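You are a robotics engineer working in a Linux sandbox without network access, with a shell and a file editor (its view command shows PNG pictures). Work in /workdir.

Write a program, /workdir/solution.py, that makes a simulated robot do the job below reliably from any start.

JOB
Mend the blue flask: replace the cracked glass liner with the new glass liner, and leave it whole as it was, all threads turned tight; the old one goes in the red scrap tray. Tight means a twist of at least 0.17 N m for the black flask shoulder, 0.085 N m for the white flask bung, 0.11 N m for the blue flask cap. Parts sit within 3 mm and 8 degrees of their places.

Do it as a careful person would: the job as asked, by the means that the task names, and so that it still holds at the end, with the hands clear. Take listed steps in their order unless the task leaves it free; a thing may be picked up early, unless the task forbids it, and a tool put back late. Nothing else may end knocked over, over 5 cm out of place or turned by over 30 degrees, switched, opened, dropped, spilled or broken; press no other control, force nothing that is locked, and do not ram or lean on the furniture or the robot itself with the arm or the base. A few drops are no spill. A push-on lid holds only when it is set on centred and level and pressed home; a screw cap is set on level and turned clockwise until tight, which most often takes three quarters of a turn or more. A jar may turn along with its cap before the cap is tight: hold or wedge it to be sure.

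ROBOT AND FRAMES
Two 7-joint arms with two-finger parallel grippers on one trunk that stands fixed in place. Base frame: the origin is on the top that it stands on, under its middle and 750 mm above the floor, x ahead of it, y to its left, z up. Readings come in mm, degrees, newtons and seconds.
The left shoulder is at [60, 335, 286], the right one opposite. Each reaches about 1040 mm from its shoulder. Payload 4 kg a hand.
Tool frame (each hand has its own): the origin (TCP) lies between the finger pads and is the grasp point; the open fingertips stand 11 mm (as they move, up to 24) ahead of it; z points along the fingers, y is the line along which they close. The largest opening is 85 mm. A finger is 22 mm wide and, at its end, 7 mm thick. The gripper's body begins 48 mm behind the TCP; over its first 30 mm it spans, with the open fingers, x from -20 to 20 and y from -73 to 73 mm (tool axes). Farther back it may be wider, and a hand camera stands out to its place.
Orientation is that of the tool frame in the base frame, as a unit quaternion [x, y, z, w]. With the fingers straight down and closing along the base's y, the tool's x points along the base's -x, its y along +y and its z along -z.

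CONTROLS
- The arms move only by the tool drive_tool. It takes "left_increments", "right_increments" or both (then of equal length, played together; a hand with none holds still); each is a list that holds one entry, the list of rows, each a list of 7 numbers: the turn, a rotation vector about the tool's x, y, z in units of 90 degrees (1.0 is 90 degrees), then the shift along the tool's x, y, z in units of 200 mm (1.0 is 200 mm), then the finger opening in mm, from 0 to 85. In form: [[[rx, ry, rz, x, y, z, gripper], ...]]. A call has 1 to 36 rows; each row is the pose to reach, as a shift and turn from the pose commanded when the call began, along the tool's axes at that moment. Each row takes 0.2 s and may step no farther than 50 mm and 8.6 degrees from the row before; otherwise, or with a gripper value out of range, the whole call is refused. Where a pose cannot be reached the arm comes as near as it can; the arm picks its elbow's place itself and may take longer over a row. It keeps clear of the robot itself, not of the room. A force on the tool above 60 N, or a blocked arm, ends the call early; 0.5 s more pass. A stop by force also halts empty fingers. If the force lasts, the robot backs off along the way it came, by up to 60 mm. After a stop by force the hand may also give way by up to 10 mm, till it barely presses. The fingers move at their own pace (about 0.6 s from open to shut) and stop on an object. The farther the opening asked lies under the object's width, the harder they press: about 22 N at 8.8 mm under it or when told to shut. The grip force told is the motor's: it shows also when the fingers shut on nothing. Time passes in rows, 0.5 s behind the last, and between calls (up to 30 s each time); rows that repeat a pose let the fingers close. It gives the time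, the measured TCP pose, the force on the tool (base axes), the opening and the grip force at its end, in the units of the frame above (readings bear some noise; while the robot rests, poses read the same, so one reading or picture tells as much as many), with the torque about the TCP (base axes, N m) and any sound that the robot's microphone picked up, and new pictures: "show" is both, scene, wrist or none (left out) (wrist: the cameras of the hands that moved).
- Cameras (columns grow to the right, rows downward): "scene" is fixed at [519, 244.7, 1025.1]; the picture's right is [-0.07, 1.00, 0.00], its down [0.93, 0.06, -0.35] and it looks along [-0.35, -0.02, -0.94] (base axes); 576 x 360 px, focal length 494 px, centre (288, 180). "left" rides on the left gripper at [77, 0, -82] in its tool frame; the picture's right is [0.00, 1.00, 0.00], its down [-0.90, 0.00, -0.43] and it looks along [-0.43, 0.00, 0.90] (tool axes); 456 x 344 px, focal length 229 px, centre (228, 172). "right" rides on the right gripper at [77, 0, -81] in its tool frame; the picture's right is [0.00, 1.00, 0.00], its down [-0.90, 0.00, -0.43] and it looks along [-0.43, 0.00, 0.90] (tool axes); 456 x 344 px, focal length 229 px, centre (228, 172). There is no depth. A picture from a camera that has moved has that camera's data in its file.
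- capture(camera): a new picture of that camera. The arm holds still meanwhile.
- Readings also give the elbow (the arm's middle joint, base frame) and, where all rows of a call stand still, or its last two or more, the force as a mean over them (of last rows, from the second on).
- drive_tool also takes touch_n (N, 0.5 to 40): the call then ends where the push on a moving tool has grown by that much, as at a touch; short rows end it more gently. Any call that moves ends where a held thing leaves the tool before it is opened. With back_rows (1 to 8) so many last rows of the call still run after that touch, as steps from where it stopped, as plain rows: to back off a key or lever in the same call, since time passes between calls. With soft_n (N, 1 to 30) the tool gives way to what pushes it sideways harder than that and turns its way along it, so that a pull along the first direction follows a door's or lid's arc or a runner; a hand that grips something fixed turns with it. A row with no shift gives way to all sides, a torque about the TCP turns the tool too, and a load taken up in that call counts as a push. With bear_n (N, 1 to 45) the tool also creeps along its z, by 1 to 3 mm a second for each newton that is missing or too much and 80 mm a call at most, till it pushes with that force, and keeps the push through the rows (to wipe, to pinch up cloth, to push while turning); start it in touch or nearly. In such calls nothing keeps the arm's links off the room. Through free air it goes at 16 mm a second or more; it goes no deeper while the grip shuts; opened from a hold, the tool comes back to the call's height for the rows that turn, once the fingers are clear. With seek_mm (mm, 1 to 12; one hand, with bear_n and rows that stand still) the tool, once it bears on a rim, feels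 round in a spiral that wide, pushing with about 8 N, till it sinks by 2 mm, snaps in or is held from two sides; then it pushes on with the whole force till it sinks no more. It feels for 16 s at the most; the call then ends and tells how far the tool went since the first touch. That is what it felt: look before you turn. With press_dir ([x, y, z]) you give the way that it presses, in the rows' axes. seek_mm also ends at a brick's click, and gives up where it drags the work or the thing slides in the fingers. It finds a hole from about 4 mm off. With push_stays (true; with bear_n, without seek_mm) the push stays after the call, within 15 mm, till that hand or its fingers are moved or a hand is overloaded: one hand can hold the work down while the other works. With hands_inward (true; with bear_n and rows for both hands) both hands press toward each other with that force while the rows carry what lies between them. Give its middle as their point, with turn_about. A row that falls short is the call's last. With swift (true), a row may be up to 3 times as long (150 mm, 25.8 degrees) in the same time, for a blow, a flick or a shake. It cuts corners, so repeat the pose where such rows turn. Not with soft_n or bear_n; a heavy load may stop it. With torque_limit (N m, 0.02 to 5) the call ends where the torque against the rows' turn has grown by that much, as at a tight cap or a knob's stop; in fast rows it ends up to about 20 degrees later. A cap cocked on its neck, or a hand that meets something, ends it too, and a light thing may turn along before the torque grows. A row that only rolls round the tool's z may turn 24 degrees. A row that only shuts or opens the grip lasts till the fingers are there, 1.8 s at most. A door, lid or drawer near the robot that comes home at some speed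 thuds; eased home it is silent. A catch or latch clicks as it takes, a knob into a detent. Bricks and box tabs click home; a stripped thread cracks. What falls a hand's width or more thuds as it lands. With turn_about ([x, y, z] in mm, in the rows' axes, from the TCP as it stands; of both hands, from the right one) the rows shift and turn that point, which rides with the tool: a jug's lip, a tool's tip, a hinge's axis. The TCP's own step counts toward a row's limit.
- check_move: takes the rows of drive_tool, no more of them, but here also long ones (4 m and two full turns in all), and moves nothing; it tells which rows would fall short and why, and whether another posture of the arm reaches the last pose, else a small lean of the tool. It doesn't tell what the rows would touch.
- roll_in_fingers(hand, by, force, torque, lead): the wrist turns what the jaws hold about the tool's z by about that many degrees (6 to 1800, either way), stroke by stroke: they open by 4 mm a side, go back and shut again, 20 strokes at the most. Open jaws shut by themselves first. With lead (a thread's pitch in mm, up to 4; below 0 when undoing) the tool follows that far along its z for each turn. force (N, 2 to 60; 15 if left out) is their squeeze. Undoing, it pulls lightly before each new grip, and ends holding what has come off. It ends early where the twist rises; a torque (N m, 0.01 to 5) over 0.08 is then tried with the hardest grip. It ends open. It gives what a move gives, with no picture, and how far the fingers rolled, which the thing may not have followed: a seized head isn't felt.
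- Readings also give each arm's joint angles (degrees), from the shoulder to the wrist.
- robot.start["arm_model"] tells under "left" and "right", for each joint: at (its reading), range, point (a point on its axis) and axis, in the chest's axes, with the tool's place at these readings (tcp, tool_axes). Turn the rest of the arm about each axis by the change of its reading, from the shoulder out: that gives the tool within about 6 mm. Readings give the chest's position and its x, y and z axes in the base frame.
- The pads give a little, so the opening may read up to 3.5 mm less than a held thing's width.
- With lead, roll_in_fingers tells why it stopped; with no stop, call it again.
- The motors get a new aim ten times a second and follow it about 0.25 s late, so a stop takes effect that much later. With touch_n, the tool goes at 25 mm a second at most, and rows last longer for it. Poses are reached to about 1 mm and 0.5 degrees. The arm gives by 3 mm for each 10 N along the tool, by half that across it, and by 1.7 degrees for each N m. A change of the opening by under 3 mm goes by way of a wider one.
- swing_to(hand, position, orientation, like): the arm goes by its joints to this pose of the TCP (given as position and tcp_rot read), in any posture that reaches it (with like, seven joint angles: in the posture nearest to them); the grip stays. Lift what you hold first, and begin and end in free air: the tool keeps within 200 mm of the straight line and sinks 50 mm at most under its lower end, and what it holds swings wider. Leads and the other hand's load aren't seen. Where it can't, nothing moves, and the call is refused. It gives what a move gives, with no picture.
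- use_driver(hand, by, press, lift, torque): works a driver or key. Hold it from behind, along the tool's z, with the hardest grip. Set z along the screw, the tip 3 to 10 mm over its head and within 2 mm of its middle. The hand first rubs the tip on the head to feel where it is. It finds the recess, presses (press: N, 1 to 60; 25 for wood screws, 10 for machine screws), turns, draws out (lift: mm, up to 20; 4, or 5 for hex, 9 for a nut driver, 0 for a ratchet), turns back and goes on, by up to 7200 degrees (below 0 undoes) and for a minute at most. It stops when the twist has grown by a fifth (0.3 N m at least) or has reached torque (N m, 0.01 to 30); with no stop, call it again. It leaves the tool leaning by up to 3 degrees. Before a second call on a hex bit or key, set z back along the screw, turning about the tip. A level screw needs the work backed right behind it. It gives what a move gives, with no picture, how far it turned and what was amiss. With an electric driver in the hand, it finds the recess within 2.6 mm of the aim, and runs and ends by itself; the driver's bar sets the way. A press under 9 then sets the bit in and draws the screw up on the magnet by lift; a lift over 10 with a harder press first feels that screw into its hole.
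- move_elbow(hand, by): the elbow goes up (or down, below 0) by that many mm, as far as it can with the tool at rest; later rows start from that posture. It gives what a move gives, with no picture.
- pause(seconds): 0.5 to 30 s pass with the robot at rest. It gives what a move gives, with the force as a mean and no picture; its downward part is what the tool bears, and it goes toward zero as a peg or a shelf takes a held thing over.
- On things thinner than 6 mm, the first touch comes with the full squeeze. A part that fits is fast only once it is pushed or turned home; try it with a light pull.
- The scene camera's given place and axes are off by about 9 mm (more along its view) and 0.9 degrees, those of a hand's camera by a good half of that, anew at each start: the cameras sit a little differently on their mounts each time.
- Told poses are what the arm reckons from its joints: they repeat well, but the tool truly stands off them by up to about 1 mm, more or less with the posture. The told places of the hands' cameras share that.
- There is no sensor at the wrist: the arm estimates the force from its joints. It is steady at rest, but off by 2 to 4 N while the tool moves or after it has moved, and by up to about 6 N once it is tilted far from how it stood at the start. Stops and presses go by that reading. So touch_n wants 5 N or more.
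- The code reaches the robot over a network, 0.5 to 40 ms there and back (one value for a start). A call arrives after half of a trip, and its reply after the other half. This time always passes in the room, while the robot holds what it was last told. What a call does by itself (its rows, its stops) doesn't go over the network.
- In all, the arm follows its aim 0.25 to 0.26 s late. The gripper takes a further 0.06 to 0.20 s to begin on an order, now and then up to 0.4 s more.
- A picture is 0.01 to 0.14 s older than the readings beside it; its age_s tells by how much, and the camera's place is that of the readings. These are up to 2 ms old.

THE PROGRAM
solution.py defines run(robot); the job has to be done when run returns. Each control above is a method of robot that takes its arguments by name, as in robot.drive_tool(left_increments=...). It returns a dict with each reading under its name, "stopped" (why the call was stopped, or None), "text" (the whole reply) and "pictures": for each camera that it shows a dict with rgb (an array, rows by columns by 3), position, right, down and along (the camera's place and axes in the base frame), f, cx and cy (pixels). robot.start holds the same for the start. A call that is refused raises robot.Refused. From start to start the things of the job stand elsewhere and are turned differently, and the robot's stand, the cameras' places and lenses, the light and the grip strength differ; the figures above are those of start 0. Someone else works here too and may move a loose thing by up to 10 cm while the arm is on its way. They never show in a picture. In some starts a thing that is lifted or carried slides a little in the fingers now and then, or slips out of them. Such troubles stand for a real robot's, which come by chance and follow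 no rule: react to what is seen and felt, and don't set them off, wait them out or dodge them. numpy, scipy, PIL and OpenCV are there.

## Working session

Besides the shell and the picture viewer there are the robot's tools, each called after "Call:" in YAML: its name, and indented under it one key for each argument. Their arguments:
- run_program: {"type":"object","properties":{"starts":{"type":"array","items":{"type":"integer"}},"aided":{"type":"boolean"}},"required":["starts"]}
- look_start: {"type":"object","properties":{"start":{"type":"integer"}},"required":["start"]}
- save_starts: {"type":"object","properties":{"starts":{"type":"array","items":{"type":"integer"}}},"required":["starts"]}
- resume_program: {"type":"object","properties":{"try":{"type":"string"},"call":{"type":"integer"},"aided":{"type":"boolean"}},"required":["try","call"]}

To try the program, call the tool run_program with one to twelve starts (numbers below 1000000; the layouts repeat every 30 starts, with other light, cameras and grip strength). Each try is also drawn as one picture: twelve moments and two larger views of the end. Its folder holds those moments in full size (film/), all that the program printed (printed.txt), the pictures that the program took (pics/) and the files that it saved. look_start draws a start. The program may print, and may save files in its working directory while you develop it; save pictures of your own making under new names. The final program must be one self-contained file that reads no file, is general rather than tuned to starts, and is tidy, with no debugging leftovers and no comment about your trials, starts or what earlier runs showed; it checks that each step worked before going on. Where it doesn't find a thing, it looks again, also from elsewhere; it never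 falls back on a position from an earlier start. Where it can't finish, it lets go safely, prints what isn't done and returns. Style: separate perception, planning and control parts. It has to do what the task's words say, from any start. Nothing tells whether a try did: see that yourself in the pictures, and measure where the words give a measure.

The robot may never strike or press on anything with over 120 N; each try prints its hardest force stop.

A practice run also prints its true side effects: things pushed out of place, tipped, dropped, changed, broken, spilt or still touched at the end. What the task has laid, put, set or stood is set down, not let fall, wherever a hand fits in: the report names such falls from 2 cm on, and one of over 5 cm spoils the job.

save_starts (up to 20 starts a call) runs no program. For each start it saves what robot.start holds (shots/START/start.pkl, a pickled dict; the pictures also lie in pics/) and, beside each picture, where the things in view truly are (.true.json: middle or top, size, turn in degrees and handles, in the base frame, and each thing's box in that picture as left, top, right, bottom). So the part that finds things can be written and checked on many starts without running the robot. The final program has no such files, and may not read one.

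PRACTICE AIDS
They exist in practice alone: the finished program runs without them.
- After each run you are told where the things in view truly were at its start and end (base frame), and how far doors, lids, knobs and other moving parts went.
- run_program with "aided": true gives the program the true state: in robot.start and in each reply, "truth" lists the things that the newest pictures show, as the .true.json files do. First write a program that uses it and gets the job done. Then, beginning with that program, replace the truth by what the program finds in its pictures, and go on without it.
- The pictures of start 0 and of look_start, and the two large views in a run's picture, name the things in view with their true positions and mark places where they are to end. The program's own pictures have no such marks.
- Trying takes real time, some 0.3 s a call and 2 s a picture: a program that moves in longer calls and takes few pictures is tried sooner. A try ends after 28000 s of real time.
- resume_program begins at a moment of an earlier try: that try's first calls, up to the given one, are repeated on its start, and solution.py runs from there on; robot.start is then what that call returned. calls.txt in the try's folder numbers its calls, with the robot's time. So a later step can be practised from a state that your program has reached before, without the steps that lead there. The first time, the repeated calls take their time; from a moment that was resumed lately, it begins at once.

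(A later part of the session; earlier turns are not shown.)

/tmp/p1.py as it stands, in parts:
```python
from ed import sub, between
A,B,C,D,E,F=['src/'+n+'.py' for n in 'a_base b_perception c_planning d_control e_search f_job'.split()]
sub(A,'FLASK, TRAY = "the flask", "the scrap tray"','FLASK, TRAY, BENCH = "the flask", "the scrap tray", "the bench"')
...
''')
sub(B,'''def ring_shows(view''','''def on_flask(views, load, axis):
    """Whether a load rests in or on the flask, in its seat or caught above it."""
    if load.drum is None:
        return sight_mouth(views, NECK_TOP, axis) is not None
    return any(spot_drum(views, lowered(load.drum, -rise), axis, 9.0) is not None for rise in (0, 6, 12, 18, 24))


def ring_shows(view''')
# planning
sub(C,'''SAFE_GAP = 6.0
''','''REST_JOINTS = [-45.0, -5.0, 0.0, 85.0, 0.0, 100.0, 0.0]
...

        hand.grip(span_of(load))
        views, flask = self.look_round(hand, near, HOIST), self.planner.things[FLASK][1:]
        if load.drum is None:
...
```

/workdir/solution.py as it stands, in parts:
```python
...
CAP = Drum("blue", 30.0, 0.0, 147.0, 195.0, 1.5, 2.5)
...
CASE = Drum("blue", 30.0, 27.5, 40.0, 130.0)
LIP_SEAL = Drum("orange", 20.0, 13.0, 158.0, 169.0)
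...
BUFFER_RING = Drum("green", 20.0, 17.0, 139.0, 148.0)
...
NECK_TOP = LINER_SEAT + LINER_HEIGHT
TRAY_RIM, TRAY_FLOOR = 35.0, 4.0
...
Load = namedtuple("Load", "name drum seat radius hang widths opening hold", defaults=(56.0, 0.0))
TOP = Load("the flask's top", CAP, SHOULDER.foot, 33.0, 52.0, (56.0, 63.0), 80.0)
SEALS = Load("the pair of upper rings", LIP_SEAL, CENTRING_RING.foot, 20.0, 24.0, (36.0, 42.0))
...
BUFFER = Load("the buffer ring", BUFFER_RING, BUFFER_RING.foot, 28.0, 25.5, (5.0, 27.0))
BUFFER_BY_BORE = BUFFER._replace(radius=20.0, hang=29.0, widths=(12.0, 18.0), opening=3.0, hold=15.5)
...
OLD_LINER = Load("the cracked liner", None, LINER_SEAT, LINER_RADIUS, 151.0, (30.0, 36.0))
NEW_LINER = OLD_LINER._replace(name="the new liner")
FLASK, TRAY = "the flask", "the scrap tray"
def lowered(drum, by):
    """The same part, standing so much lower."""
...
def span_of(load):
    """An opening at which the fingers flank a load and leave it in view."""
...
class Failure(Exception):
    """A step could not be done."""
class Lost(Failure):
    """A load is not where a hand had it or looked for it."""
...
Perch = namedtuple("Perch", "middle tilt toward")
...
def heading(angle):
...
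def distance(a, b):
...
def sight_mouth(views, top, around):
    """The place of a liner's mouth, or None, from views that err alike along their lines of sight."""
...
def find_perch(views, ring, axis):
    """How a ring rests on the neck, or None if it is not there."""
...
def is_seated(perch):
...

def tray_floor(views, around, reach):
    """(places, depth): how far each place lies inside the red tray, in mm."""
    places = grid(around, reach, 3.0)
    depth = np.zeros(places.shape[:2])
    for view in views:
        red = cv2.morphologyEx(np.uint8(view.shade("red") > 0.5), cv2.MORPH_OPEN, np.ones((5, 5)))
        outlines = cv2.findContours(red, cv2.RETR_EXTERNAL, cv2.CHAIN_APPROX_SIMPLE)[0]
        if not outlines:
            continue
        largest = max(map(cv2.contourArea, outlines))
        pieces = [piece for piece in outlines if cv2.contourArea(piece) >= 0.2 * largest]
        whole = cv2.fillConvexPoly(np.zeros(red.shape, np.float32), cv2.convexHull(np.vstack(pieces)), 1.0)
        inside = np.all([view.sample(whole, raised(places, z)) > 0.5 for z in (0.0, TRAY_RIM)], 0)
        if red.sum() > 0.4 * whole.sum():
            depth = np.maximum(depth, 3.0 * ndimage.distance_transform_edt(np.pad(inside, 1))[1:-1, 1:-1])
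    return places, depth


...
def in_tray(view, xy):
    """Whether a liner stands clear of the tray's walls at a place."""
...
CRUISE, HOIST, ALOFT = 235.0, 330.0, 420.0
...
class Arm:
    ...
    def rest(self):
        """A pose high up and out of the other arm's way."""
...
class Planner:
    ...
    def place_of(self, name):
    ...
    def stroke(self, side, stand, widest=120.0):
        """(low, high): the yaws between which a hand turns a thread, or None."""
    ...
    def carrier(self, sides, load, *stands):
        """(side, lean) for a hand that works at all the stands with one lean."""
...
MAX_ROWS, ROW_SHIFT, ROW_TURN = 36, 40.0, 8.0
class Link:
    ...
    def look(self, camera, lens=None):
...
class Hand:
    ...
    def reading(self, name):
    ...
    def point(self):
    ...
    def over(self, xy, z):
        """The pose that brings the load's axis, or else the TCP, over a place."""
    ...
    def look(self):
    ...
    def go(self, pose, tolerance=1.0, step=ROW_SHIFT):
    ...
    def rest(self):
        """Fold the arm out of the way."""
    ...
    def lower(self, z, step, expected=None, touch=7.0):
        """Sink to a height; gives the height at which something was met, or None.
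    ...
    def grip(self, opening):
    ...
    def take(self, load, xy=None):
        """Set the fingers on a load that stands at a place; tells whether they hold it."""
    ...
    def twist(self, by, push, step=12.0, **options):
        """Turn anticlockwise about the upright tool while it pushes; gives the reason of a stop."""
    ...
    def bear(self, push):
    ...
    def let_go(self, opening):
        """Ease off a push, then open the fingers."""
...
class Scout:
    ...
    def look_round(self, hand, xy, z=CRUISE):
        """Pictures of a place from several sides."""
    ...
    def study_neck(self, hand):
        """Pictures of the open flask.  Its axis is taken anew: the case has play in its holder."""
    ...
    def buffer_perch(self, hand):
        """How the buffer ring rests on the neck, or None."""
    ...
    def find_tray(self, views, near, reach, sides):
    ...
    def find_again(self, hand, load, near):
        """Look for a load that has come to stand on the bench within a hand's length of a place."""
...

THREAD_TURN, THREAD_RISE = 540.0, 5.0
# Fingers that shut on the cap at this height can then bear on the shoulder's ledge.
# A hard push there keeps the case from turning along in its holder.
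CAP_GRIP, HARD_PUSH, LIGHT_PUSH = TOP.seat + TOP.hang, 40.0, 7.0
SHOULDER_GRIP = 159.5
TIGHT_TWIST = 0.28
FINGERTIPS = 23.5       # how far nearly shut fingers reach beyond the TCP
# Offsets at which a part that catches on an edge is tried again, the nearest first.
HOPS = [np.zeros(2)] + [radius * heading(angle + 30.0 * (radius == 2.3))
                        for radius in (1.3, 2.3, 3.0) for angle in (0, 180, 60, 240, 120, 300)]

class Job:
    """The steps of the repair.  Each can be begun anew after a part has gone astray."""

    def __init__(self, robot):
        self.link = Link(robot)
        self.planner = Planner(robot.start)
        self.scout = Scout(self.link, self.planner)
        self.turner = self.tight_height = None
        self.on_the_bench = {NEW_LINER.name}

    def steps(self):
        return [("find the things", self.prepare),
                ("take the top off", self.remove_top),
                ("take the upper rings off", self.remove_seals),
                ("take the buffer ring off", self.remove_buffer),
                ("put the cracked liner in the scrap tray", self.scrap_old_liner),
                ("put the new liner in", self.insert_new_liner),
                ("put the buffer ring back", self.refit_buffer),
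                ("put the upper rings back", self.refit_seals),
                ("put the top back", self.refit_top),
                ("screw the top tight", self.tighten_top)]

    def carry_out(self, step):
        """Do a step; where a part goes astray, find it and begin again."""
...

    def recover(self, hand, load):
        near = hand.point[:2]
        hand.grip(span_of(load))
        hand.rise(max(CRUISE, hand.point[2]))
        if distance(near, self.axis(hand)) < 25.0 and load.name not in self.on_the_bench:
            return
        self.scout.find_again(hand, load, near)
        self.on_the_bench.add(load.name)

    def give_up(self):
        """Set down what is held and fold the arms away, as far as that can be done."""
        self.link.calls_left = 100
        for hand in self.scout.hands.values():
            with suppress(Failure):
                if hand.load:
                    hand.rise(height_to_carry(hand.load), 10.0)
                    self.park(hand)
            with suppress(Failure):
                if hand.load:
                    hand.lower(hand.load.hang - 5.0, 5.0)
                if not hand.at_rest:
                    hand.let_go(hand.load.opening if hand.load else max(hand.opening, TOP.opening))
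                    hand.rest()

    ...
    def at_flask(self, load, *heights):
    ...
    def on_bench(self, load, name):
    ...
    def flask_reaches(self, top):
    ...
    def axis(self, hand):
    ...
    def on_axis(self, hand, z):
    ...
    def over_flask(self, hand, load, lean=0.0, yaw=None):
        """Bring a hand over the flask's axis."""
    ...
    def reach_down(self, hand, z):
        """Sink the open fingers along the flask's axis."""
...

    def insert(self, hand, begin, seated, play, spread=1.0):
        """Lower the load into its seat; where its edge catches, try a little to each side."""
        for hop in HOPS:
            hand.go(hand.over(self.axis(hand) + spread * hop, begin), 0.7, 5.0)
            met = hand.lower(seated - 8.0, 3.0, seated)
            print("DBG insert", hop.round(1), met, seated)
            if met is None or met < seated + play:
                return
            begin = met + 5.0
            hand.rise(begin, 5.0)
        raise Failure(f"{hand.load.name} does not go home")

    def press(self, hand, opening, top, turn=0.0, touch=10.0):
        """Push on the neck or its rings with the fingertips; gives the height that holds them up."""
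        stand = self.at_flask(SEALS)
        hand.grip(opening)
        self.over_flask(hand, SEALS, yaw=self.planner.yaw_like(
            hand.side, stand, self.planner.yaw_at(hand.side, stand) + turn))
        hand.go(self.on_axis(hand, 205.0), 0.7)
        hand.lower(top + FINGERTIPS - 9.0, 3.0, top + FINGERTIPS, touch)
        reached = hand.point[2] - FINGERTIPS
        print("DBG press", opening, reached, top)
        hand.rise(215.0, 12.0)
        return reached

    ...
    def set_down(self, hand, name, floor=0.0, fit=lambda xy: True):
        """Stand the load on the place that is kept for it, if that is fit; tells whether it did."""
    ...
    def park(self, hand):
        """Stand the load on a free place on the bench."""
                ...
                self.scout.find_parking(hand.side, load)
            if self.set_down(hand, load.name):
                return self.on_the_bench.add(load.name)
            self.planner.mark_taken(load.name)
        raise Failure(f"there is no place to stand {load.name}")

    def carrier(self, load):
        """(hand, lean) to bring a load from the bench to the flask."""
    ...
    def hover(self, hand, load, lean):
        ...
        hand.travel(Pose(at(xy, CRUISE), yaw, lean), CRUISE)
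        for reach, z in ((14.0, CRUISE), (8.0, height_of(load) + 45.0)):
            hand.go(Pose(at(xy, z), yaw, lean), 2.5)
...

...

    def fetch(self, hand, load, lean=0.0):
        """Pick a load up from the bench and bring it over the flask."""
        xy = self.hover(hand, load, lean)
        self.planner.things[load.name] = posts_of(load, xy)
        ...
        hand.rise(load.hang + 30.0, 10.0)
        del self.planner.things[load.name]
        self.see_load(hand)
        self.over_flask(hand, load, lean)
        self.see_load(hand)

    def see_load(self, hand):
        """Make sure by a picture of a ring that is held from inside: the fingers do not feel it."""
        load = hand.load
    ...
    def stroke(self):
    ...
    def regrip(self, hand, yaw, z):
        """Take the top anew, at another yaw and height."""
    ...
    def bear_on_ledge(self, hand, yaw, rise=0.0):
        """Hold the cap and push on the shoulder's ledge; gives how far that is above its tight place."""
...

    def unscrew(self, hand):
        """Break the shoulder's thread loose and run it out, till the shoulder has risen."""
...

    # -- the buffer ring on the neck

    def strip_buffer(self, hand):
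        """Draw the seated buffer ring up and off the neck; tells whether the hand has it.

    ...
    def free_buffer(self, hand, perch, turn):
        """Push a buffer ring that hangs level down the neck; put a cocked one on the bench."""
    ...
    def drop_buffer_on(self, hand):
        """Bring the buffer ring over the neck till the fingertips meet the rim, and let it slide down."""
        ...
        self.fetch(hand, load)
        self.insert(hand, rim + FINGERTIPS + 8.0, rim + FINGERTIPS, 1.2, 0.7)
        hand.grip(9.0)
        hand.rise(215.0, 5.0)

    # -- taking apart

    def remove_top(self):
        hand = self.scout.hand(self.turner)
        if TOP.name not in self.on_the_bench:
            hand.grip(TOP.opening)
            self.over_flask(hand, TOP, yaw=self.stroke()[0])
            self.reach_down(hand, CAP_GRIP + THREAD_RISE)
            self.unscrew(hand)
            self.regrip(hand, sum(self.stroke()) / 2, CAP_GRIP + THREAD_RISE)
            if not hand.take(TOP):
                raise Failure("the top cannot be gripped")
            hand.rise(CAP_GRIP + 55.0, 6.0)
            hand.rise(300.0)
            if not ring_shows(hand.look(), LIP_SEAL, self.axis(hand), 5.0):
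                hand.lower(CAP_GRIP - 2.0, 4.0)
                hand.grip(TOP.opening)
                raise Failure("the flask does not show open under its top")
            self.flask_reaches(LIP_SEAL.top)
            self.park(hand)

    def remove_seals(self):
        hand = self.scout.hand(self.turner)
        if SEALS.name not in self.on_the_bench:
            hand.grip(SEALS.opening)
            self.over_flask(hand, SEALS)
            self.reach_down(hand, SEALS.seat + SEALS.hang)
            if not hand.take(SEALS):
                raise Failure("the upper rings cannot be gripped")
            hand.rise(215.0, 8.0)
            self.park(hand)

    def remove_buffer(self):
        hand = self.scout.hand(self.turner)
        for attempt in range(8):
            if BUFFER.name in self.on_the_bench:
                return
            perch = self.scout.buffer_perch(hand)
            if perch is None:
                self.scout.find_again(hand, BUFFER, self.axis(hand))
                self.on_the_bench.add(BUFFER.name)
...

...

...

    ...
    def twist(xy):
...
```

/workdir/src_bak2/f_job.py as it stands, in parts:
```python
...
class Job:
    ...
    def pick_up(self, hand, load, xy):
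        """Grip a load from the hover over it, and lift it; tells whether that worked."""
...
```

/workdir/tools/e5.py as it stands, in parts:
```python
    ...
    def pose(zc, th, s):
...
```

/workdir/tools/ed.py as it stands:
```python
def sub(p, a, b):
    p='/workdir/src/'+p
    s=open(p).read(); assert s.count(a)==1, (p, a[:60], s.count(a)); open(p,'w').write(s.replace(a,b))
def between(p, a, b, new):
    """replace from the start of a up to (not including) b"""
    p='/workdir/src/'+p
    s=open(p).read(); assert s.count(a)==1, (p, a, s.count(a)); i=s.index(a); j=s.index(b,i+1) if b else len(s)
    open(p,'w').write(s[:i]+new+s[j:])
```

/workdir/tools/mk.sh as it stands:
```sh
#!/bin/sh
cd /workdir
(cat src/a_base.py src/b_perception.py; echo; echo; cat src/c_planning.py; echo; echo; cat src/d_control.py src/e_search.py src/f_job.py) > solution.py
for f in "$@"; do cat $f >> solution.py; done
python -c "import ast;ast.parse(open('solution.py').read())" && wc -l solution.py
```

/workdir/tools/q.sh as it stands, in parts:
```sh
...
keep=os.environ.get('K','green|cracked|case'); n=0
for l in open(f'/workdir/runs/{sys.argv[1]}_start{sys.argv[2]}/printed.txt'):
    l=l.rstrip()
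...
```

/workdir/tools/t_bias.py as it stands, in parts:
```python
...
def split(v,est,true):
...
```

```bash
cd /workdir && sed -i "s#\['src/'+n+'.py'#[n+'.py'#" /tmp/p1.py && PYTHONPATH=tools python /tmp/p1.py && cat > /tmp/p2.py <<'P'
from ed import sub, between
A,B,C,D,E,F=[n+'.py' for n in 'a_base b_perception c_planning d_control e_search f_job'.split()]
sub(A,'(56.0, 63.0), 80.0)','(56.0, 68.0), 80.0)')
between(B,'def on_flask(','def ring_shows(','')
sub(B,'def tray_floor(','''def on_flask(views, load, axis):
    """Whether a load rests in or on the flask, in its seat or caught above it."""
    if load.drum is None:
        return sight_mouth(views, NECK_TOP, axis) is not None
    if load.drum is BUFFER_RING:
        return find_perch(views, BUFFER_RING, axis) is not None
    return any(spot_drum(views, lowered(load.drum, -rise), axis, 9.0) is not None for rise in range(0, 25, 6))


def tray_floor(''')
sub(E,'''        hand.grip(span_of(load))
        views, flask =''','''        views, flask =''')
sub(F,'''THREAD_TURN, THREAD_RISE = 540.0, 5.0
''','''THREAD_TURN, THREAD_RISE = 540.0, 5.0
RISEN = 2.0             # a shoulder that stands so much higher is no longer tight
''')
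sub(F,'TIGHT_TWIST = 0.28','SHOULDER_TWIST, CAP_TWIST = 0.28, 0.16')
between(F,'HOPS = [','\n\nclass Job','''HOPS = np.array([(0.0, 0.0)] + [radius * heading(angle + 30.0 * (radius == 2.3))
                                for radius in (1.3, 2.3, 3.0) for angle in (180, 0, 60, 240, 120, 300)])
''')
sub(F,'''        self.on_the_bench = {NEW_LINER.name}
''','''        self.top_loose = False
        self.where = {load.name: FLASK for load in (TOP, SEALS, BUFFER, OLD_LINER)} | {NEW_LINER.name: BENCH}
''')
sub(F,'''("screw the top tight", self.tighten_top)]''','''("screw the shoulder tight", self.tighten_shoulder),
                ("make sure that the cap is tight", self.tighten_cap)]''')
between(F,'    def recover(','    def give_up(','''    def recover(self, hand, load):
        """Find out where a load has gone."""
        near = hand.point[:2]
        hand.grip(load.opening)
        hand.rise(max(CRUISE, hand.point[2]))
        hand.grip(span_of(load))
        if load is OLD_LINER and distance(near, self.planner.place_of(TRAY)) < 25.0:
            self.where[load.name] = TRAY
        elif distance(near, self.axis(hand)) < 40.0 and on_flask(
                self.scout.look_round(hand, self.axis(hand)), load, self.axis(hand)):
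            self.where[load.name] = FLASK
        else:
            self.scout.find_again(hand, load, near)
            self.where[load.name] = BENCH

''')
between(F,'    def insert(','    def press(','''    def take_off(self, hand, load):
        if not hand.take(load):
            raise Lost(hand, load, "is not between the fingers")

    def insert(self, hand, begin, seated, play, hops, wriggle=0.0):
        """Lower the load into its seat; tells whether it went in.

        Where its edge catches, it is turned clockwise by `wriggle` and then tried a little aside.
        """
        yaw = hand.pose.yaw
        for hop in hops:
            hand.pose = hand.pose._replace(yaw=yaw)
            hand.go(hand.over(self.axis(hand) + hop, begin), 0.7, 5.0)
            met = hand.lower(seated - 8.0, 3.0, seated)
            print("DBG insert", hop.round(1), met, seated)
            if wriggle and met is not None and met >= seated + play:
                hand.twist(-wriggle, 10.0, 4.0)
                met = hand.point[2]
                print("DBG wriggle", met)
            if met is None or met < seated + play:
                return True
            begin = met + 5.0
            hand.rise(begin, 5.0)
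        return False

''')
sub(F,'''            if self.set_down(hand, load.name):
                return self.on_the_bench.add(load.name)
''','''            if self.set_down(hand, load.name):
                self.where[load.name] = BENCH
                return
''')
sub(F,'''        for reach, z in ((14.0, CRUISE),''','''        for reach, z in ((45.0 if load.drum else 14.0, CRUISE),''')
sub(F,'''    def fetch(self, hand, load, lean=0.0):
        """Pick a load up from the bench and bring it over the flask."""
''','''    def pick_up(self, hand, load, lean):
        """Take a load from the bench."""
''')
sub(F,'''        del self.planner.things[load.name]
        self.see_load(hand)
''','''        del self.planner.things[load.name]

    def fetch(self, hand, load, lean=0.0):
        """Bring a load from the bench over the flask."""
        self.pick_up(hand, load, lean)
        self.see_load(hand)
''')
between(F,'    def unscrew(','    # -- the buffer ring on the neck','''    def run_out(self, hand, turned, until):
        """Turn the shoulder anticlockwise by its own wall, stroke by stroke."""
        low, high = self.stroke()
        while turned < until:
            self.regrip(hand, low, SHOULDER_GRIP + THREAD_RISE * min(turned / THREAD_TURN, 1.0))
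            hand.twist(high - low, LIGHT_PUSH)
            turned += high - low

    def unscrew(self, hand):
        """Break the shoulder's thread loose and run it out, till the shoulder has risen."""
        low, high = self.stroke()
        rise = self.bear_on_ledge(hand, low)
        for _ in range(3):
            turned = 0.0
            if rise < RISEN:
                turned = min(high - low, 90.0)
                hand.twist(turned, HARD_PUSH)
            self.run_out(hand, turned, THREAD_TURN + 140.0)
            rise = self.bear_on_ledge(hand, low, THREAD_RISE / 2)
            if rise >= RISEN:
                return
        raise Failure("the shoulder does not come unscrewed")

    def lift_top(self, hand):
        """Lift the unscrewed top; where the flask comes along, stand it back.  Tells whether it is off."""
        self.regrip(hand, sum(self.stroke()) / 2, CAP_GRIP + THREAD_RISE)
        self.take_off(hand, TOP)
        hand.rise(CAP_GRIP + 55.0, 6.0)
        hand.rise(300.0)
        if ring_shows(hand.look(), LIP_SEAL, self.axis(hand), 5.0):
            return True
        if not self.insert(hand, 225.0, CAP_GRIP + THREAD_RISE, 9.0, HOPS):
            raise Failure("the flask does not go back into its holder")
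        hand.grip(TOP.opening)
        return False

''')
sub(F,'''        self.insert(hand, rim + FINGERTIPS + 8.0, rim + FINGERTIPS, 1.2, 0.7)
        hand.grip(9.0)
''','''        if not self.insert(hand, rim + FINGERTIPS + 8.0, rim + FINGERTIPS, 1.2, 0.7 * HOPS):
            raise Failure("the buffer ring does not pass over the neck")
        hand.grip(9.0)
        self.where[load.name] = FLASK
''')
between(F,'    # -- taking apart',None,'''    # -- taking apart

    def remove_top(self):
        hand = self.scout.hand(self.turner)
        for _ in range(3):
            if self.where[TOP.name] == BENCH:
                return self.flask_reaches(LIP_SEAL.top)
            hand.grip(TOP.opening)
            self.over_flask(hand, TOP, yaw=self.stroke()[0])
            self.reach_down(hand, CAP_GRIP + THREAD_RISE)
            if self.top_loose:
                self.run_out(hand, THREAD_TURN, THREAD_TURN + 60.0)
            else:
                self.unscrew(hand)
            self.top_loose = True
            if self.lift_top(hand):
                self.flask_reaches(LIP_SEAL.top)
                return self.park(hand)
            self.top_loose = False
        raise Failure("the top does not come off")

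    def remove_seals(self):
        if self.where[SEALS.name] == FLASK:
            hand = self.scout.hand(self.turner)
            hand.grip(SEALS.opening)
            self.over_flask(hand, SEALS)
            self.reach_down(hand, SEALS.seat + SEALS.hang)
            self.take_off(hand, SEALS)
            hand.rise(215.0, 8.0)
            self.park(hand)

    def remove_buffer(self):
        hand = self.scout.hand(self.turner)
        for attempt in range(8):
            if self.where[BUFFER.name] == BENCH:
                return
            perch = self.scout.buffer_perch(hand)
            if perch is None:
                raise Lost(hand, BUFFER, "is not on the neck")
            if not is_seated(perch):
                self.free_buffer(hand, perch, 60.0 * attempt)
            elif self.strip_buffer(hand):
                self.park(hand)
        raise Failure("the buffer ring does not come off")

    def scrap_old_liner(self):
        load = OLD_LINER
        if self.where[load.name] == TRAY:
            return
        source = (self.on_bench(load, load.name) if self.where[load.name] == BENCH
                  else self.at_flask(load, load.seat + load.hang, 240.0, HOIST))
        side, lean = self.planner.carrier(list(self.scout.flask_axis), load, source, self.on_bench(load, TRAY))
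        hand = self.scout.hand(side)
        if self.where[load.name] == BENCH:
            self.pick_up(hand, load, lean)
        else:
            hand.grip(load.opening)
            self.over_flask(hand, load, lean)
            self.reach_down(hand, load.seat + load.hang)
            self.take_off(hand, load)
            hand.rise(HOIST, 12.0)
        self.flask_reaches(CASE.top)
        for _ in range(3):
            if self.set_down(hand, TRAY, TRAY_FLOOR, lambda xy: in_tray(hand.look(), xy)):
                self.where[load.name] = TRAY
                return
            near = self.planner.place_of(TRAY)
            self.scout.find_tray(self.scout.look_round(hand, near, HOIST), near, 250.0, [side])
        raise Failure("the cracked liner finds no place in the tray")

    # -- putting together

    def insert_new_liner(self):
        load = NEW_LINER
        if self.where[load.name] == BENCH:
            hand, lean = self.carrier(load)
            self.fetch(hand, load, lean)
            if not self.insert(hand, CASE.top + load.hang + 10.0, load.seat + load.hang, 12.0, HOPS):
                raise Failure("the new liner does not go into the case")
            hand.grip(load.opening)
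            self.where[load.name] = FLASK
            hand.rise(215.0)
        self.flask_reaches(LIP_SEAL.top)

    def refit_buffer(self):
        for attempt in range(10):
            if self.where[BUFFER.name] == BENCH:
                hand, _ = self.carrier(BUFFER_BY_BORE)
                self.drop_buffer_on(hand)
            elif not attempt:
                hand = self.scout.hand(self.turner)
            perch = self.scout.buffer_perch(hand)
            if perch is None:
                raise Lost(hand, BUFFER, "is not on the neck")
            if is_seated(perch):
                return
            self.free_buffer(hand, perch, 60.0 * attempt)
        raise Failure("the buffer ring does not slide down the neck")

    def refit_seals(self):
        hand, seated = None, SEALS.seat + SEALS.hang
        for _ in range(6):
            if self.where[SEALS.name] == FLASK:
                break
            hand, _ = self.carrier(SEALS)
            self.scout.study_neck(hand)
            self.fetch(hand, SEALS)
            hand.go(self.on_axis(hand, NECK_TOP + SEALS.hang + 3.5), 0.5)
            met = hand.lower(seated - 7.0, 2.0, seated)
            print("DBG seals", met)
            if met is None or met < seated + 6.0:
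                hand.grip(SEALS.opening)
                self.where[SEALS.name] = FLASK
            hand.rise(215.0, 6.0 if hand.load else ROW_SHIFT)
            if hand.load:
                self.park(hand)
        else:
            raise Failure("the upper rings do not go on the neck")
        hand = hand or self.scout.hand(self.turner)
        if not any(abs(self.press(hand, 27.0, LIP_SEAL.top, turn) - LIP_SEAL.top) < 2.0 for turn in (0, 60, 120)):
            raise Failure("the lip seal does not sit down on the neck")

    def refit_top(self):
        if self.where[TOP.name] == BENCH:
            hand, _ = self.carrier(TOP)
            self.fetch(hand, TOP)
            # A top that stays caught on the last ring is let go there: it drops in as it is turned.
            seated = CAP_GRIP + THREAD_RISE
            if not (self.insert(hand, LIP_SEAL.top + TOP.hang + 8.0, seated, 3.0, 0.55 * HOPS[:5], 20.0)
                    or self.insert(hand, hand.point[2], seated, 9.0, HOPS, 20.0)):
                raise Failure("the top does not go over the rings")
            hand.grip(TOP.opening)
            self.where[TOP.name] = FLASK
            hand.rise(CRUISE)
        self.flask_reaches(CAP.top + THREAD_RISE)

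    def tighten_shoulder(self):
        hand = self.scout.hand(self.turner)
        low, high = self.stroke()
        hand.grip(TOP.opening)
        self.over_flask(hand, TOP, yaw=high)
        self.reach_down(hand, CAP_GRIP + THREAD_RISE)
        for turned in np.arange(0.0, THREAD_TURN - 250.0, high - low):
            self.regrip(hand, high, CAP_GRIP + THREAD_RISE * (1.0 - turned / THREAD_TURN))
            hand.twist(low - high, LIGHT_PUSH)
        for _ in range(math.ceil(THREAD_TURN / (high - low)) + 3):
            rise = self.bear_on_ledge(hand, high)
            stopped = hand.twist(low - high, HARD_PUSH, 8.0, torque_limit=SHOULDER_TWIST)
            print("DBG tighten", rise, high - hand.pose.yaw, stopped, hand.reading("wrist_torque"))
            if stopped and high - hand.pose.yaw < 15.0:
                if rise >= RISEN:
                    raise Failure("the shoulder jams before it is as far down as it was")
                return
        raise Failure("the shoulder does not come tight")

    def tighten_cap(self):
        """Turn the cap alone, with the fingertips clear of the shoulder."""
        hand = self.scout.hand(self.turner)
        low, high = self.stroke()
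        for push in (20.0, 24.0, 28.0, 32.0):
            self.regrip(hand, high, CAP_GRIP + 8.0)
            hand.bear(push)
            stopped = hand.twist(max(low - high, -45.0), push, 4.0, torque_limit=CAP_TWIST)
            print("DBG cap", push, hand.point[2], high - hand.pose.yaw, stopped, hand.reading("wrist_torque"))
            if stopped:
                break
        else:
            raise Failure("the cap is not felt to come tight")
        hand.let_go(TOP.opening)
        hand.rise(CRUISE)
        hand.rest()
        self.link.look("scene")  # DBG


def run(robot):
    job = Job(robot)
    steps = job.steps()
    for done, (_, step) in enumerate(steps):
        try:
            job.carry_out(step)
        except Failure as failure:
            job.give_up()
            print(f"Stopped: {failure}. Not done: {'; '.join(name for name, _ in steps[done:])}.")
            return
    print("The flask is mended.")
''')
P
PYTHONPATH=tools python /tmp/p2.py && grep -n "on_the_bench" src/*.py; tools/mk.sh tools/log.py; python -m pyflakes solution.py 2>/dev/null | head; python --version
```

```text
1828 solution.py
Python 3.13.15
```

```bash
cd /workdir && python - <<'P'
s=open('tools/log.py').read()
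if '_print' not in s:
    s='''

_print = print
_logf = open('log.txt', 'w', buffering=1)
def print(*a):
    _print(*a, file=_logf)
    if str(a[0]).startswith(('Looking', 'Stopped', 'The flask')): _print(*a)
'''+s
    open('tools/log.py','w').write(s)
q=open('tools/q.sh').read().replace("printed.txt","log.txt"); open('tools/q.sh','w').write(q)
P
cat > tools/s.sh <<'P'
#!/bin/sh
# s.sh run start... : summary
r=$1; shift
for s in "$@"; do echo "== $s"; grep "DBG\|STEP\|Looking\|Stopped\|mended\|RESULT\|leant\|out of reach" /workdir/runs/${r}_start$s/log.txt | sed 's/DBG //; s/Perch(middle=array//; s/\([0-9]\.[0-9]\)[0-9]*/\1/g; s/  */ /g; s/STEP \([0-9]*\) .* after call /S\1@/; s/row [0-9]* of [0-9]*//' | cut -c1-${W:-110} | tr '\n' ';' | sed 's/;S\([0-9]\)/\nS\1/g'; echo; done
P
chmod +x tools/s.sh; tools/mk.sh tools/log.py; python - <<'P'
import ast,builtins
src=open('/workdir/solution.py').read(); t=ast.parse(src)
defined=set(dir(builtins))
for n in ast.walk(t):
    if isinstance(n,(ast.FunctionDef,ast.ClassDef)): defined.add(n.name)
    elif isinstance(n,ast.Name) and isinstance(n.ctx,ast.Store): defined.add(n.id)
    elif isinstance(n,ast.arg): defined.add(n.arg)
    elif isinstance(n,ast.alias): defined.add((n.asname or n.name).split('.')[0])
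    elif isinstance(n,ast.ExceptHandler) and n.name: defined.add(n.name)
print({n.id for n in ast.walk(t) if isinstance(n,ast.Name)}-defined)
meth={n.name for n in ast.walk(t) if isinstance(n,ast.FunctionDef)}|{n.attr for n in ast.walk(t) if isinstance(n,ast.Attribute) and isinstance(n.ctx,ast.Store)}
print({n.attr for n in ast.walk(t) if isinstance(n,ast.Attribute) and ast.unparse(n.value) in('self','hand','self.scout','self.planner','self.link')}-meth)
P
```

```text
1835 solution.py
set()
set()
```

Call:
run_program:
  starts: [30,38,43,31,50,33,39,42,48,58]
  aided: true

```text
start 30: the program ran to its end; ended at 146 s after 62 calls; force stops 0; side effects: none; picture: runs/060_start30/film.png
truly, at the start (base frame, mm): new glass liner middle [202.0, 464.0, 75.0], turned -29.0 degrees; black flask shoulder middle [175.0, 350.0, 146.0], turned 90.0 degrees; blue flask cap middle [175.0, 350.0, 171.0], turned 90.0 degrees; red scrap tray middle [153.0, 47.0, 18.0], turned 103.0 degrees; address label middle [144.0, -180.0, 75.0], turned 90.0 degrees; blue flask case middle [175.0, 350.0, 69.0], turned 90.0 degrees; label feeder middle [104.0, -180.0, 38.0], turned 90.0 degrees
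truly, at the end (base frame, mm): new glass liner middle [202.0, 464.0, 75.0], turned -29.0 degrees; black flask shoulder middle [175.0, 350.0, 146.0], turned 106.0 degrees; blue flask cap middle [175.0, 350.0, 171.0], turned 106.0 degrees; scrap tray top [153.0, 47.0, 4.0], turned 103.0 degrees; blue flask case middle [175.0, 350.0, 69.0], turned 92.0 degrees; brown mailer middle [233.0, -530.0, 2.0], turned 90.0 degrees
truly, parts that move: brown mailer right front ear turns from 90 (shut) to 0 (open) degrees: -0 at the start, -0 to -0 on the way, -0 at the end; brown mailer right inner wall turns from 90 (shut) to 0 (open) degrees: 0 at the start, 0 to 0 on the way, 0 at the end
Stopped: the right hand does not get to [174. 350. 160.]. Not done: take the top off; take the upper rings off; take the buffer ring off; put the cracked liner in the scrap tray; put the new liner in; put the buffer ring back; put the upper rings back; put the top back; screw the shoulder tight; make sure that the cap is tight.

start 38: the program ran to its end; ended at 685 s after 331 calls; force stops 0; side effects: none; picture: runs/060_start38/film.png
truly, at the start (base frame, mm): new glass liner middle [58.0, 685.0, 75.0], turned 60.0 degrees; black flask shoulder middle [175.0, 650.0, 146.0], turned 90.0 degrees; blue flask cap middle [175.0, 650.0, 171.0], turned 90.0 degrees; scrap tray top [270.0, 355.0, 4.0], turned 115.0 degrees; blue flask case middle [175.0, 650.0, 69.0], turned 90.0 degrees; flask leaflet middle [-104.0, 533.0, 133.0], turned 89.0 degrees; address label middle [144.0, 120.0, 75.0], turned 90.0 degrees
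truly, at the end (base frame, mm): black flask shoulder middle [174.0, 651.0, 146.0], turned -154.0 degrees; blue flask cap middle [174.0, 651.0, 171.0], turned -154.0 degrees; cracked glass liner middle [264.0, 359.0, 79.0], turned 109.0 degrees; scrap tray top [270.0, 355.0, 4.0], turned 115.0 degrees; blue flask case middle [174.0, 651.0, 69.0], turned 66.0 degrees; red stopper box middle [215.0, -570.0, 14.0], turned 174.0 degrees
truly, parts that move: brown mailer left wall top turns from 90 (shut) to 0 (open) degrees: 0 at the start, 0 to 0 on the way, 0 at the end; brown mailer right inner wall turns from 90 (shut) to 0 (open) degrees: 0 at the start, 0 to 0 on the way, 0 at the end; brown mailer right wall top turns from 90 (shut) to 0 (open) degrees: 0 at the start, 0 to 0 on the way, 0 at the end
Looking again: the buffer ring is not on the fingers.
Looking again: the flask's top is not where it was.
The flask is mended.

start 43: the program ran to its end; ended at 776 s after 351 calls; force stops 0; side effects: none; picture: runs/060_start43/film.png
truly, at the start (base frame, mm): new glass liner middle [273.0, -43.0, 75.0], turned -178.0 degrees; black flask shoulder middle [175.0, -50.0, 146.0], turned -90.0 degrees; blue flask cap middle [175.0, -50.0, 171.0], turned -90.0 degrees; scrap tray top [249.0, 138.0, 4.0], turned -115.0 degrees; flask leaflet middle [485.0, 18.0, 133.0], turned -95.0 degrees; red scrap tray middle [249.0, 138.0, 18.0], turned -115.0 degrees; blue flask case middle [175.0, -50.0, 69.0], turned -90.0 degrees
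truly, at the end (base frame, mm): yellow centring ring middle [173.0, -49.0, 153.0], turned -73.0 degrees; orange lip seal middle [173.0, -49.0, 164.0], turned -74.0 degrees; black flask shoulder middle [174.0, -49.0, 146.0], turned 39.0 degrees; blue flask cap middle [174.0, -49.0, 171.0], turned 39.0 degrees; cracked glass liner middle [248.0, 140.0, 79.0], turned -142.0 degrees; scrap tray top [249.0, 138.0, 4.0], turned -115.0 degrees; address label middle [205.0, 480.0, 75.0], turned -90.0 degrees; label feeder middle [246.0, 480.0, 38.0], turned -90.0 degrees
The flask is mended.

start 31: the program ran to its end; ended at 552 s after 236 calls; force stops 2, the hardest at 61 N; side effects: none; picture: runs/060_start31/film.png
truly, at the start (base frame, mm): new glass liner middle [76.0, -71.0, 75.0], turned -84.0 degrees; black flask shoulder middle [125.0, 50.0, 146.0], turned -90.0 degrees; blue flask cap middle [125.0, 50.0, 171.0], turned -90.0 degrees; scrap tray top [250.0, 355.0, 4.0], turned -124.0 degrees; flask leaflet middle [391.0, -32.0, 133.0], turned -97.0 degrees; mailer leaflet middle [489.0, 620.0, 133.0], turned -90.0 degrees; blue flask case middle [125.0, 50.0, 69.0], turned -90.0 degrees; label feeder middle [196.0, 580.0, 38.0], turned -90.0 degrees; red scrap tray middle [250.0, 355.0, 18.0], turned -124.0 degrees; brown mailer right lid wing middle [260.0, 816.0, 2.0], turned to 0.0 degrees (shut 90.0, open 0.0)
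truly, at the end (base frame, mm): new glass liner middle [76.0, -71.0, 75.0], turned -84.0 degrees; green buffer ring middle [510.0, 47.0, 6.0], turned -3.0 degrees; yellow centring ring middle [181.0, -187.0, 5.0], turned 53.0 degrees; orange lip seal middle [181.0, -187.0, 16.0], turned 53.0 degrees; black flask shoulder middle [193.0, -61.0, 26.0], turned -167.0 degrees; blue flask cap middle [193.0, -61.0, 51.0], turned -167.0 degrees; cracked glass liner middle [126.0, 49.0, 91.0], turned -92.0 degrees; scrap tray top [250.0, 355.0, 4.0], turned -124.0 degrees; label feeder middle [196.0, 580.0, 38.0], turned -90.0 degrees; mailer leaflet middle [489.0, 620.0, 133.0], turned -90.0 degrees
truly, parts that move: brown mailer right lid wing turns from 90 (shut) to 0 (open) degrees: 0 at the start, 0 to 0 on the way, 0 at the end
Stopped: the left arm is held up on its way: stopped in row 19 (left hand): the force on the tool passed its limit at 60 N (the readings are from after the stop); the commanded pose is now the measured one. Not done: take the buffer ring off; put the cracked liner in the scrap tray; put the new liner in; put the buffer ring back; put the upper rings back; put the top back; screw the shoulder tight; make sure that the cap is tight.

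start 50: the program ran to its end; ended at 263 s after 120 calls; force stops 2, the hardest at 71 N; side effects: none; picture: runs/060_start50/film.png
truly, at the start (base frame, mm): new glass liner middle [56.0, -545.0, 75.0], turned -104.0 degrees; black flask shoulder middle [175.0, -300.0, 146.0], turned -90.0 degrees; blue flask cap middle [175.0, -300.0, 171.0], turned -90.0 degrees; scrap tray top [174.0, -104.0, 4.0], turned -87.0 degrees; flask leaflet middle [451.0, -307.0, 133.0], turned -91.0 degrees
truly, at the end (base frame, mm): new glass liner middle [56.0, -545.0, 75.0], turned -104.0 degrees; green buffer ring middle [175.0, -302.0, 143.0], turned -82.0 degrees; yellow centring ring middle [563.0, 7.0, 5.0], turned -77.0 degrees; orange lip seal middle [563.0, 8.0, 16.0], turned -78.0 degrees; black flask shoulder middle [318.0, -36.0, 26.0], turned 78.0 degrees; blue flask cap middle [318.0, -36.0, 51.0], turned 78.0 degrees; cracked glass liner middle [175.0, -301.0, 91.0], turned -82.0 degrees; scrap tray top [174.0, -104.0, 4.0], turned -87.0 degrees
Stopped: the left arm is held up on its way: stopped in row 27 (left hand): the force on the tool passed its limit at 71 N (the readings are from after the stop); the commanded pose is now the measured one. Not done: take the upper rings off; take the buffer ring off; put the cracked liner in the scrap tray; put the new liner in; put the buffer ring back; put the upper rings back; put the top back; screw the shoulder tight; make sure that the cap is tight.

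start 33: the program ran to its end; ended at 711 s after 332 calls; force stops 0; side effects: none; picture: runs/060_start33/film.png
truly, at the start (base frame, mm): new glass liner middle [282.0, -441.0, 75.0], turned -116.0 degrees; black flask shoulder middle [175.0, -200.0, 146.0], turned -90.0 degrees; blue flask cap middle [175.0, -200.0, 171.0], turned -90.0 degrees; scrap tray top [225.0, 83.0, 4.0], turned -127.0 degrees; flask leaflet middle [477.0, -283.0, 133.0], turned -92.0 degrees; red scrap tray middle [225.0, 83.0, 18.0], turned -127.0 degrees; blue flask case middle [175.0, -200.0, 69.0], turned -90.0 degrees
truly, at the end (base frame, mm): black flask shoulder middle [175.0, -201.0, 146.0], turned 46.0 degrees; blue flask cap middle [175.0, -201.0, 171.0], turned 46.0 degrees; cracked glass liner middle [225.0, 82.0, 79.0], turned -75.0 degrees; scrap tray top [225.0, 83.0, 4.0], turned -127.0 degrees
truly, parts that move: brown mailer right inner wall turns from 90 (shut) to 0 (open) degrees: 0 at the start, 0 to 0 on the way, 0 at the end
The flask is mended.

start 39: the program ran to its end; ended at 726 s after 328 calls; force stops 0; side effects: none; picture: runs/060_start39/film.png
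truly, at the start (base frame, mm): new glass liner middle [113.0, 182.0, 75.0], turned 68.0 degrees; black flask shoulder middle [175.0, -50.0, 146.0], turned 90.0 degrees; blue flask cap middle [175.0, -50.0, 171.0], turned 90.0 degrees; scrap tray top [256.0, -294.0, 4.0], turned 93.0 degrees; red scrap tray middle [256.0, -294.0, 18.0], turned 93.0 degrees; blue flask case middle [175.0, -50.0, 69.0], turned 90.0 degrees
truly, at the end (base frame, mm): yellow centring ring middle [174.0, -51.0, 153.0], turned 36.0 degrees; orange lip seal middle [174.0, -51.0, 164.0], turned 42.0 degrees; black flask shoulder middle [174.0, -51.0, 146.0], turned -137.0 degrees; blue flask cap middle [174.0, -51.0, 171.0], turned -137.0 degrees; cracked glass liner middle [257.0, -298.0, 79.0], turned -144.0 degrees; scrap tray top [256.0, -294.0, 4.0], turned 93.0 degrees; address label middle [144.0, -580.0, 75.0], turned 90.0 degrees; label feeder middle [104.0, -580.0, 38.0], turned 90.0 degrees
The flask is mended.

start 42: the program ran to its end; ended at 687 s after 316 calls; force stops 0; side effects: none; picture: runs/060_start42/film.png
truly, at the start (base frame, mm): new glass liner middle [183.0, -84.0, 75.0], turned -21.0 degrees; black flask shoulder middle [175.0, 50.0, 146.0], turned -90.0 degrees; blue flask cap middle [175.0, 50.0, 171.0], turned -90.0 degrees; scrap tray top [216.0, 249.0, 4.0], turned -87.0 degrees; flask leaflet middle [473.0, 161.0, 133.0], turned -84.0 degrees; red scrap tray middle [216.0, 249.0, 18.0], turned -87.0 degrees; blue flask case middle [175.0, 50.0, 69.0], turned -90.0 degrees
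truly, at the end (base frame, mm): black flask shoulder middle [175.0, 50.0, 146.0], turned 157.0 degrees; blue flask cap middle [175.0, 50.0, 171.0], turned 157.0 degrees; cracked glass liner middle [215.0, 250.0, 79.0], turned -142.0 degrees; scrap tray top [216.0, 249.0, 4.0], turned -87.0 degrees; address label middle [205.0, 580.0, 75.0], turned -90.0 degrees; label feeder middle [246.0, 580.0, 38.0], turned -90.0 degrees
The flask is mended.

start 48: the program ran to its end; ended at 612 s after 302 calls; force stops 0; side effects: none; picture: runs/060_start48/film.png
truly, at the start (base frame, mm): new glass liner middle [60.0, 584.0, 75.0], turned 180.0 degrees; black flask shoulder middle [175.0, 650.0, 146.0], turned 90.0 degrees; blue flask cap middle [175.0, 650.0, 171.0], turned 90.0 degrees; scrap tray top [219.0, 431.0, 4.0], turned 96.0 degrees; flask leaflet middle [-107.0, 697.0, 133.0], turned 83.0 degrees; blue flask case middle [175.0, 650.0, 69.0], turned 90.0 degrees; address label middle [145.0, 120.0, 75.0], turned 90.0 degrees; brown mailer right front ear middle [329.0, -107.0, 2.0], turned to -0.0 degrees (shut 90.0, open 0.0); brown mailer right inner wall middle [233.0, -19.0, 2.0], turned to 0.0 degrees (shut 90.0, open 0.0); brown mailer right wall top middle [233.0, -57.0, 2.0], turned to 0.0 degrees (shut 90.0, open 0.0); brown mailer right outer wall middle [233.0, -96.0, 2.0], turned to 0.0 degrees (shut 90.0, open 0.0); label feeder middle [104.0, 120.0, 38.0], turned 90.0 degrees; brown mailer front wall middle [330.0, -230.0, 2.0], turned to 0.0 degrees (shut 90.0, open 0.0); brown mailer right back ear middle [137.0, -107.0, 2.0], turned to 0.0 degrees (shut 90.0, open 0.0); red scrap tray middle [219.0, 431.0, 18.0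], turned 96.0 degrees
truly, at the end (base frame, mm): black flask shoulder middle [174.0, 650.0, 146.0], turned -128.0 degrees; blue flask cap middle [174.0, 650.0, 171.0], turned -128.0 degrees; cracked glass liner middle [218.0, 438.0, 79.0], turned 92.0 degrees; scrap tray top [219.0, 431.0, 4.0], turned 96.0 degrees; blue flask case middle [174.0, 650.0, 69.0], turned 92.0 degrees; red stopper box middle [215.0, -570.0, 14.0], turned 174.0 degrees
truly, parts that move: brown mailer right front ear turns from 90 (shut) to 0 (open) degrees: -0 at the start, -0 to -0 on the way, -0 at the end; brown mailer right inner wall turns from 90 (shut) to 0 (open) degrees: 0 at the start, 0 to 0 on the way, 0 at the end; brown mailer right wall top turns from 90 (shut) to 0 (open) degrees: 0 at the start, 0 to 0 on the way, 0 at the end; brown mailer right outer wall turns from 90 (shut) to 0 (open) degrees: 0 at the start, 0 to 0 on the way, 0 at the end; brown mailer front wall turns from 90 (shut) to 0 (open) degrees: 0 at the start, 0 to 0 on the way, 0 at the end; brown mailer right back ear turns from 90 (shut) to 0 (open) degrees: 0 at the start, 0 to 0 on the way, 0 at the end; brown mailer left wall top turns from 90 (shut) to 0 (open) degrees: 0 at the start, 0 to 0 on the way, 0 at the end; brown mailer left inner wall turns from 90 (shut) to 0 (open) degrees: 0 at the start, 0 to 0 on the way, 0 at the end
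The flask is mended.

start 58: the program ran to its end; ended at 577 s after 254 calls; force stops 0; side effects: none; picture: runs/060_start58/film.png
truly, at the start (base frame, mm): new glass liner middle [227.0, -150.0, 75.0], turned 119.0 degrees; black flask shoulder middle [175.0, 0.0, 146.0], turned -90.0 degrees; blue flask cap middle [175.0, 0.0, 171.0], turned -90.0 degrees; scrap tray top [182.0, 181.0, 4.0], turned -95.0 degrees; flask leaflet middle [484.0, -61.0, 133.0], turned -99.0 degrees; blue flask case middle [175.0, 0.0, 69.0], turned -90.0 degrees; red scrap tray middle [182.0, 181.0, 18.0], turned -95.0 degrees
truly, at the end (base frame, mm): new glass liner middle [227.0, -150.0, 75.0], turned 119.0 degrees; green buffer ring middle [174.0, -1.0, 143.0], turned -73.0 degrees; yellow centring ring middle [342.0, 168.0, 5.0], turned -38.0 degrees; orange lip seal middle [342.0, 168.0, 16.0], turned -38.0 degrees; black flask shoulder middle [314.0, 41.0, 26.0], turned -56.0 degrees; blue flask cap middle [314.0, 41.0, 51.0], turned -56.0 degrees; cracked glass liner middle [174.0, -1.0, 91.0], turned -73.0 degrees; scrap tray top [182.0, 181.0, 4.0], turned -95.0 degrees; address label middle [205.0, 530.0, 75.0], turned -90.0 degrees; label feeder middle [246.0, 530.0, 38.0], turned -90.0 degrees
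Stopped: the buffer ring does not come off. Not done: take the buffer ring off; put the cracked liner in the scrap tray; put the new liner in; put the buffer ring back; put the upper rings back; put the top back; screw the shoulder tight; make sure that the cap is tight.
```

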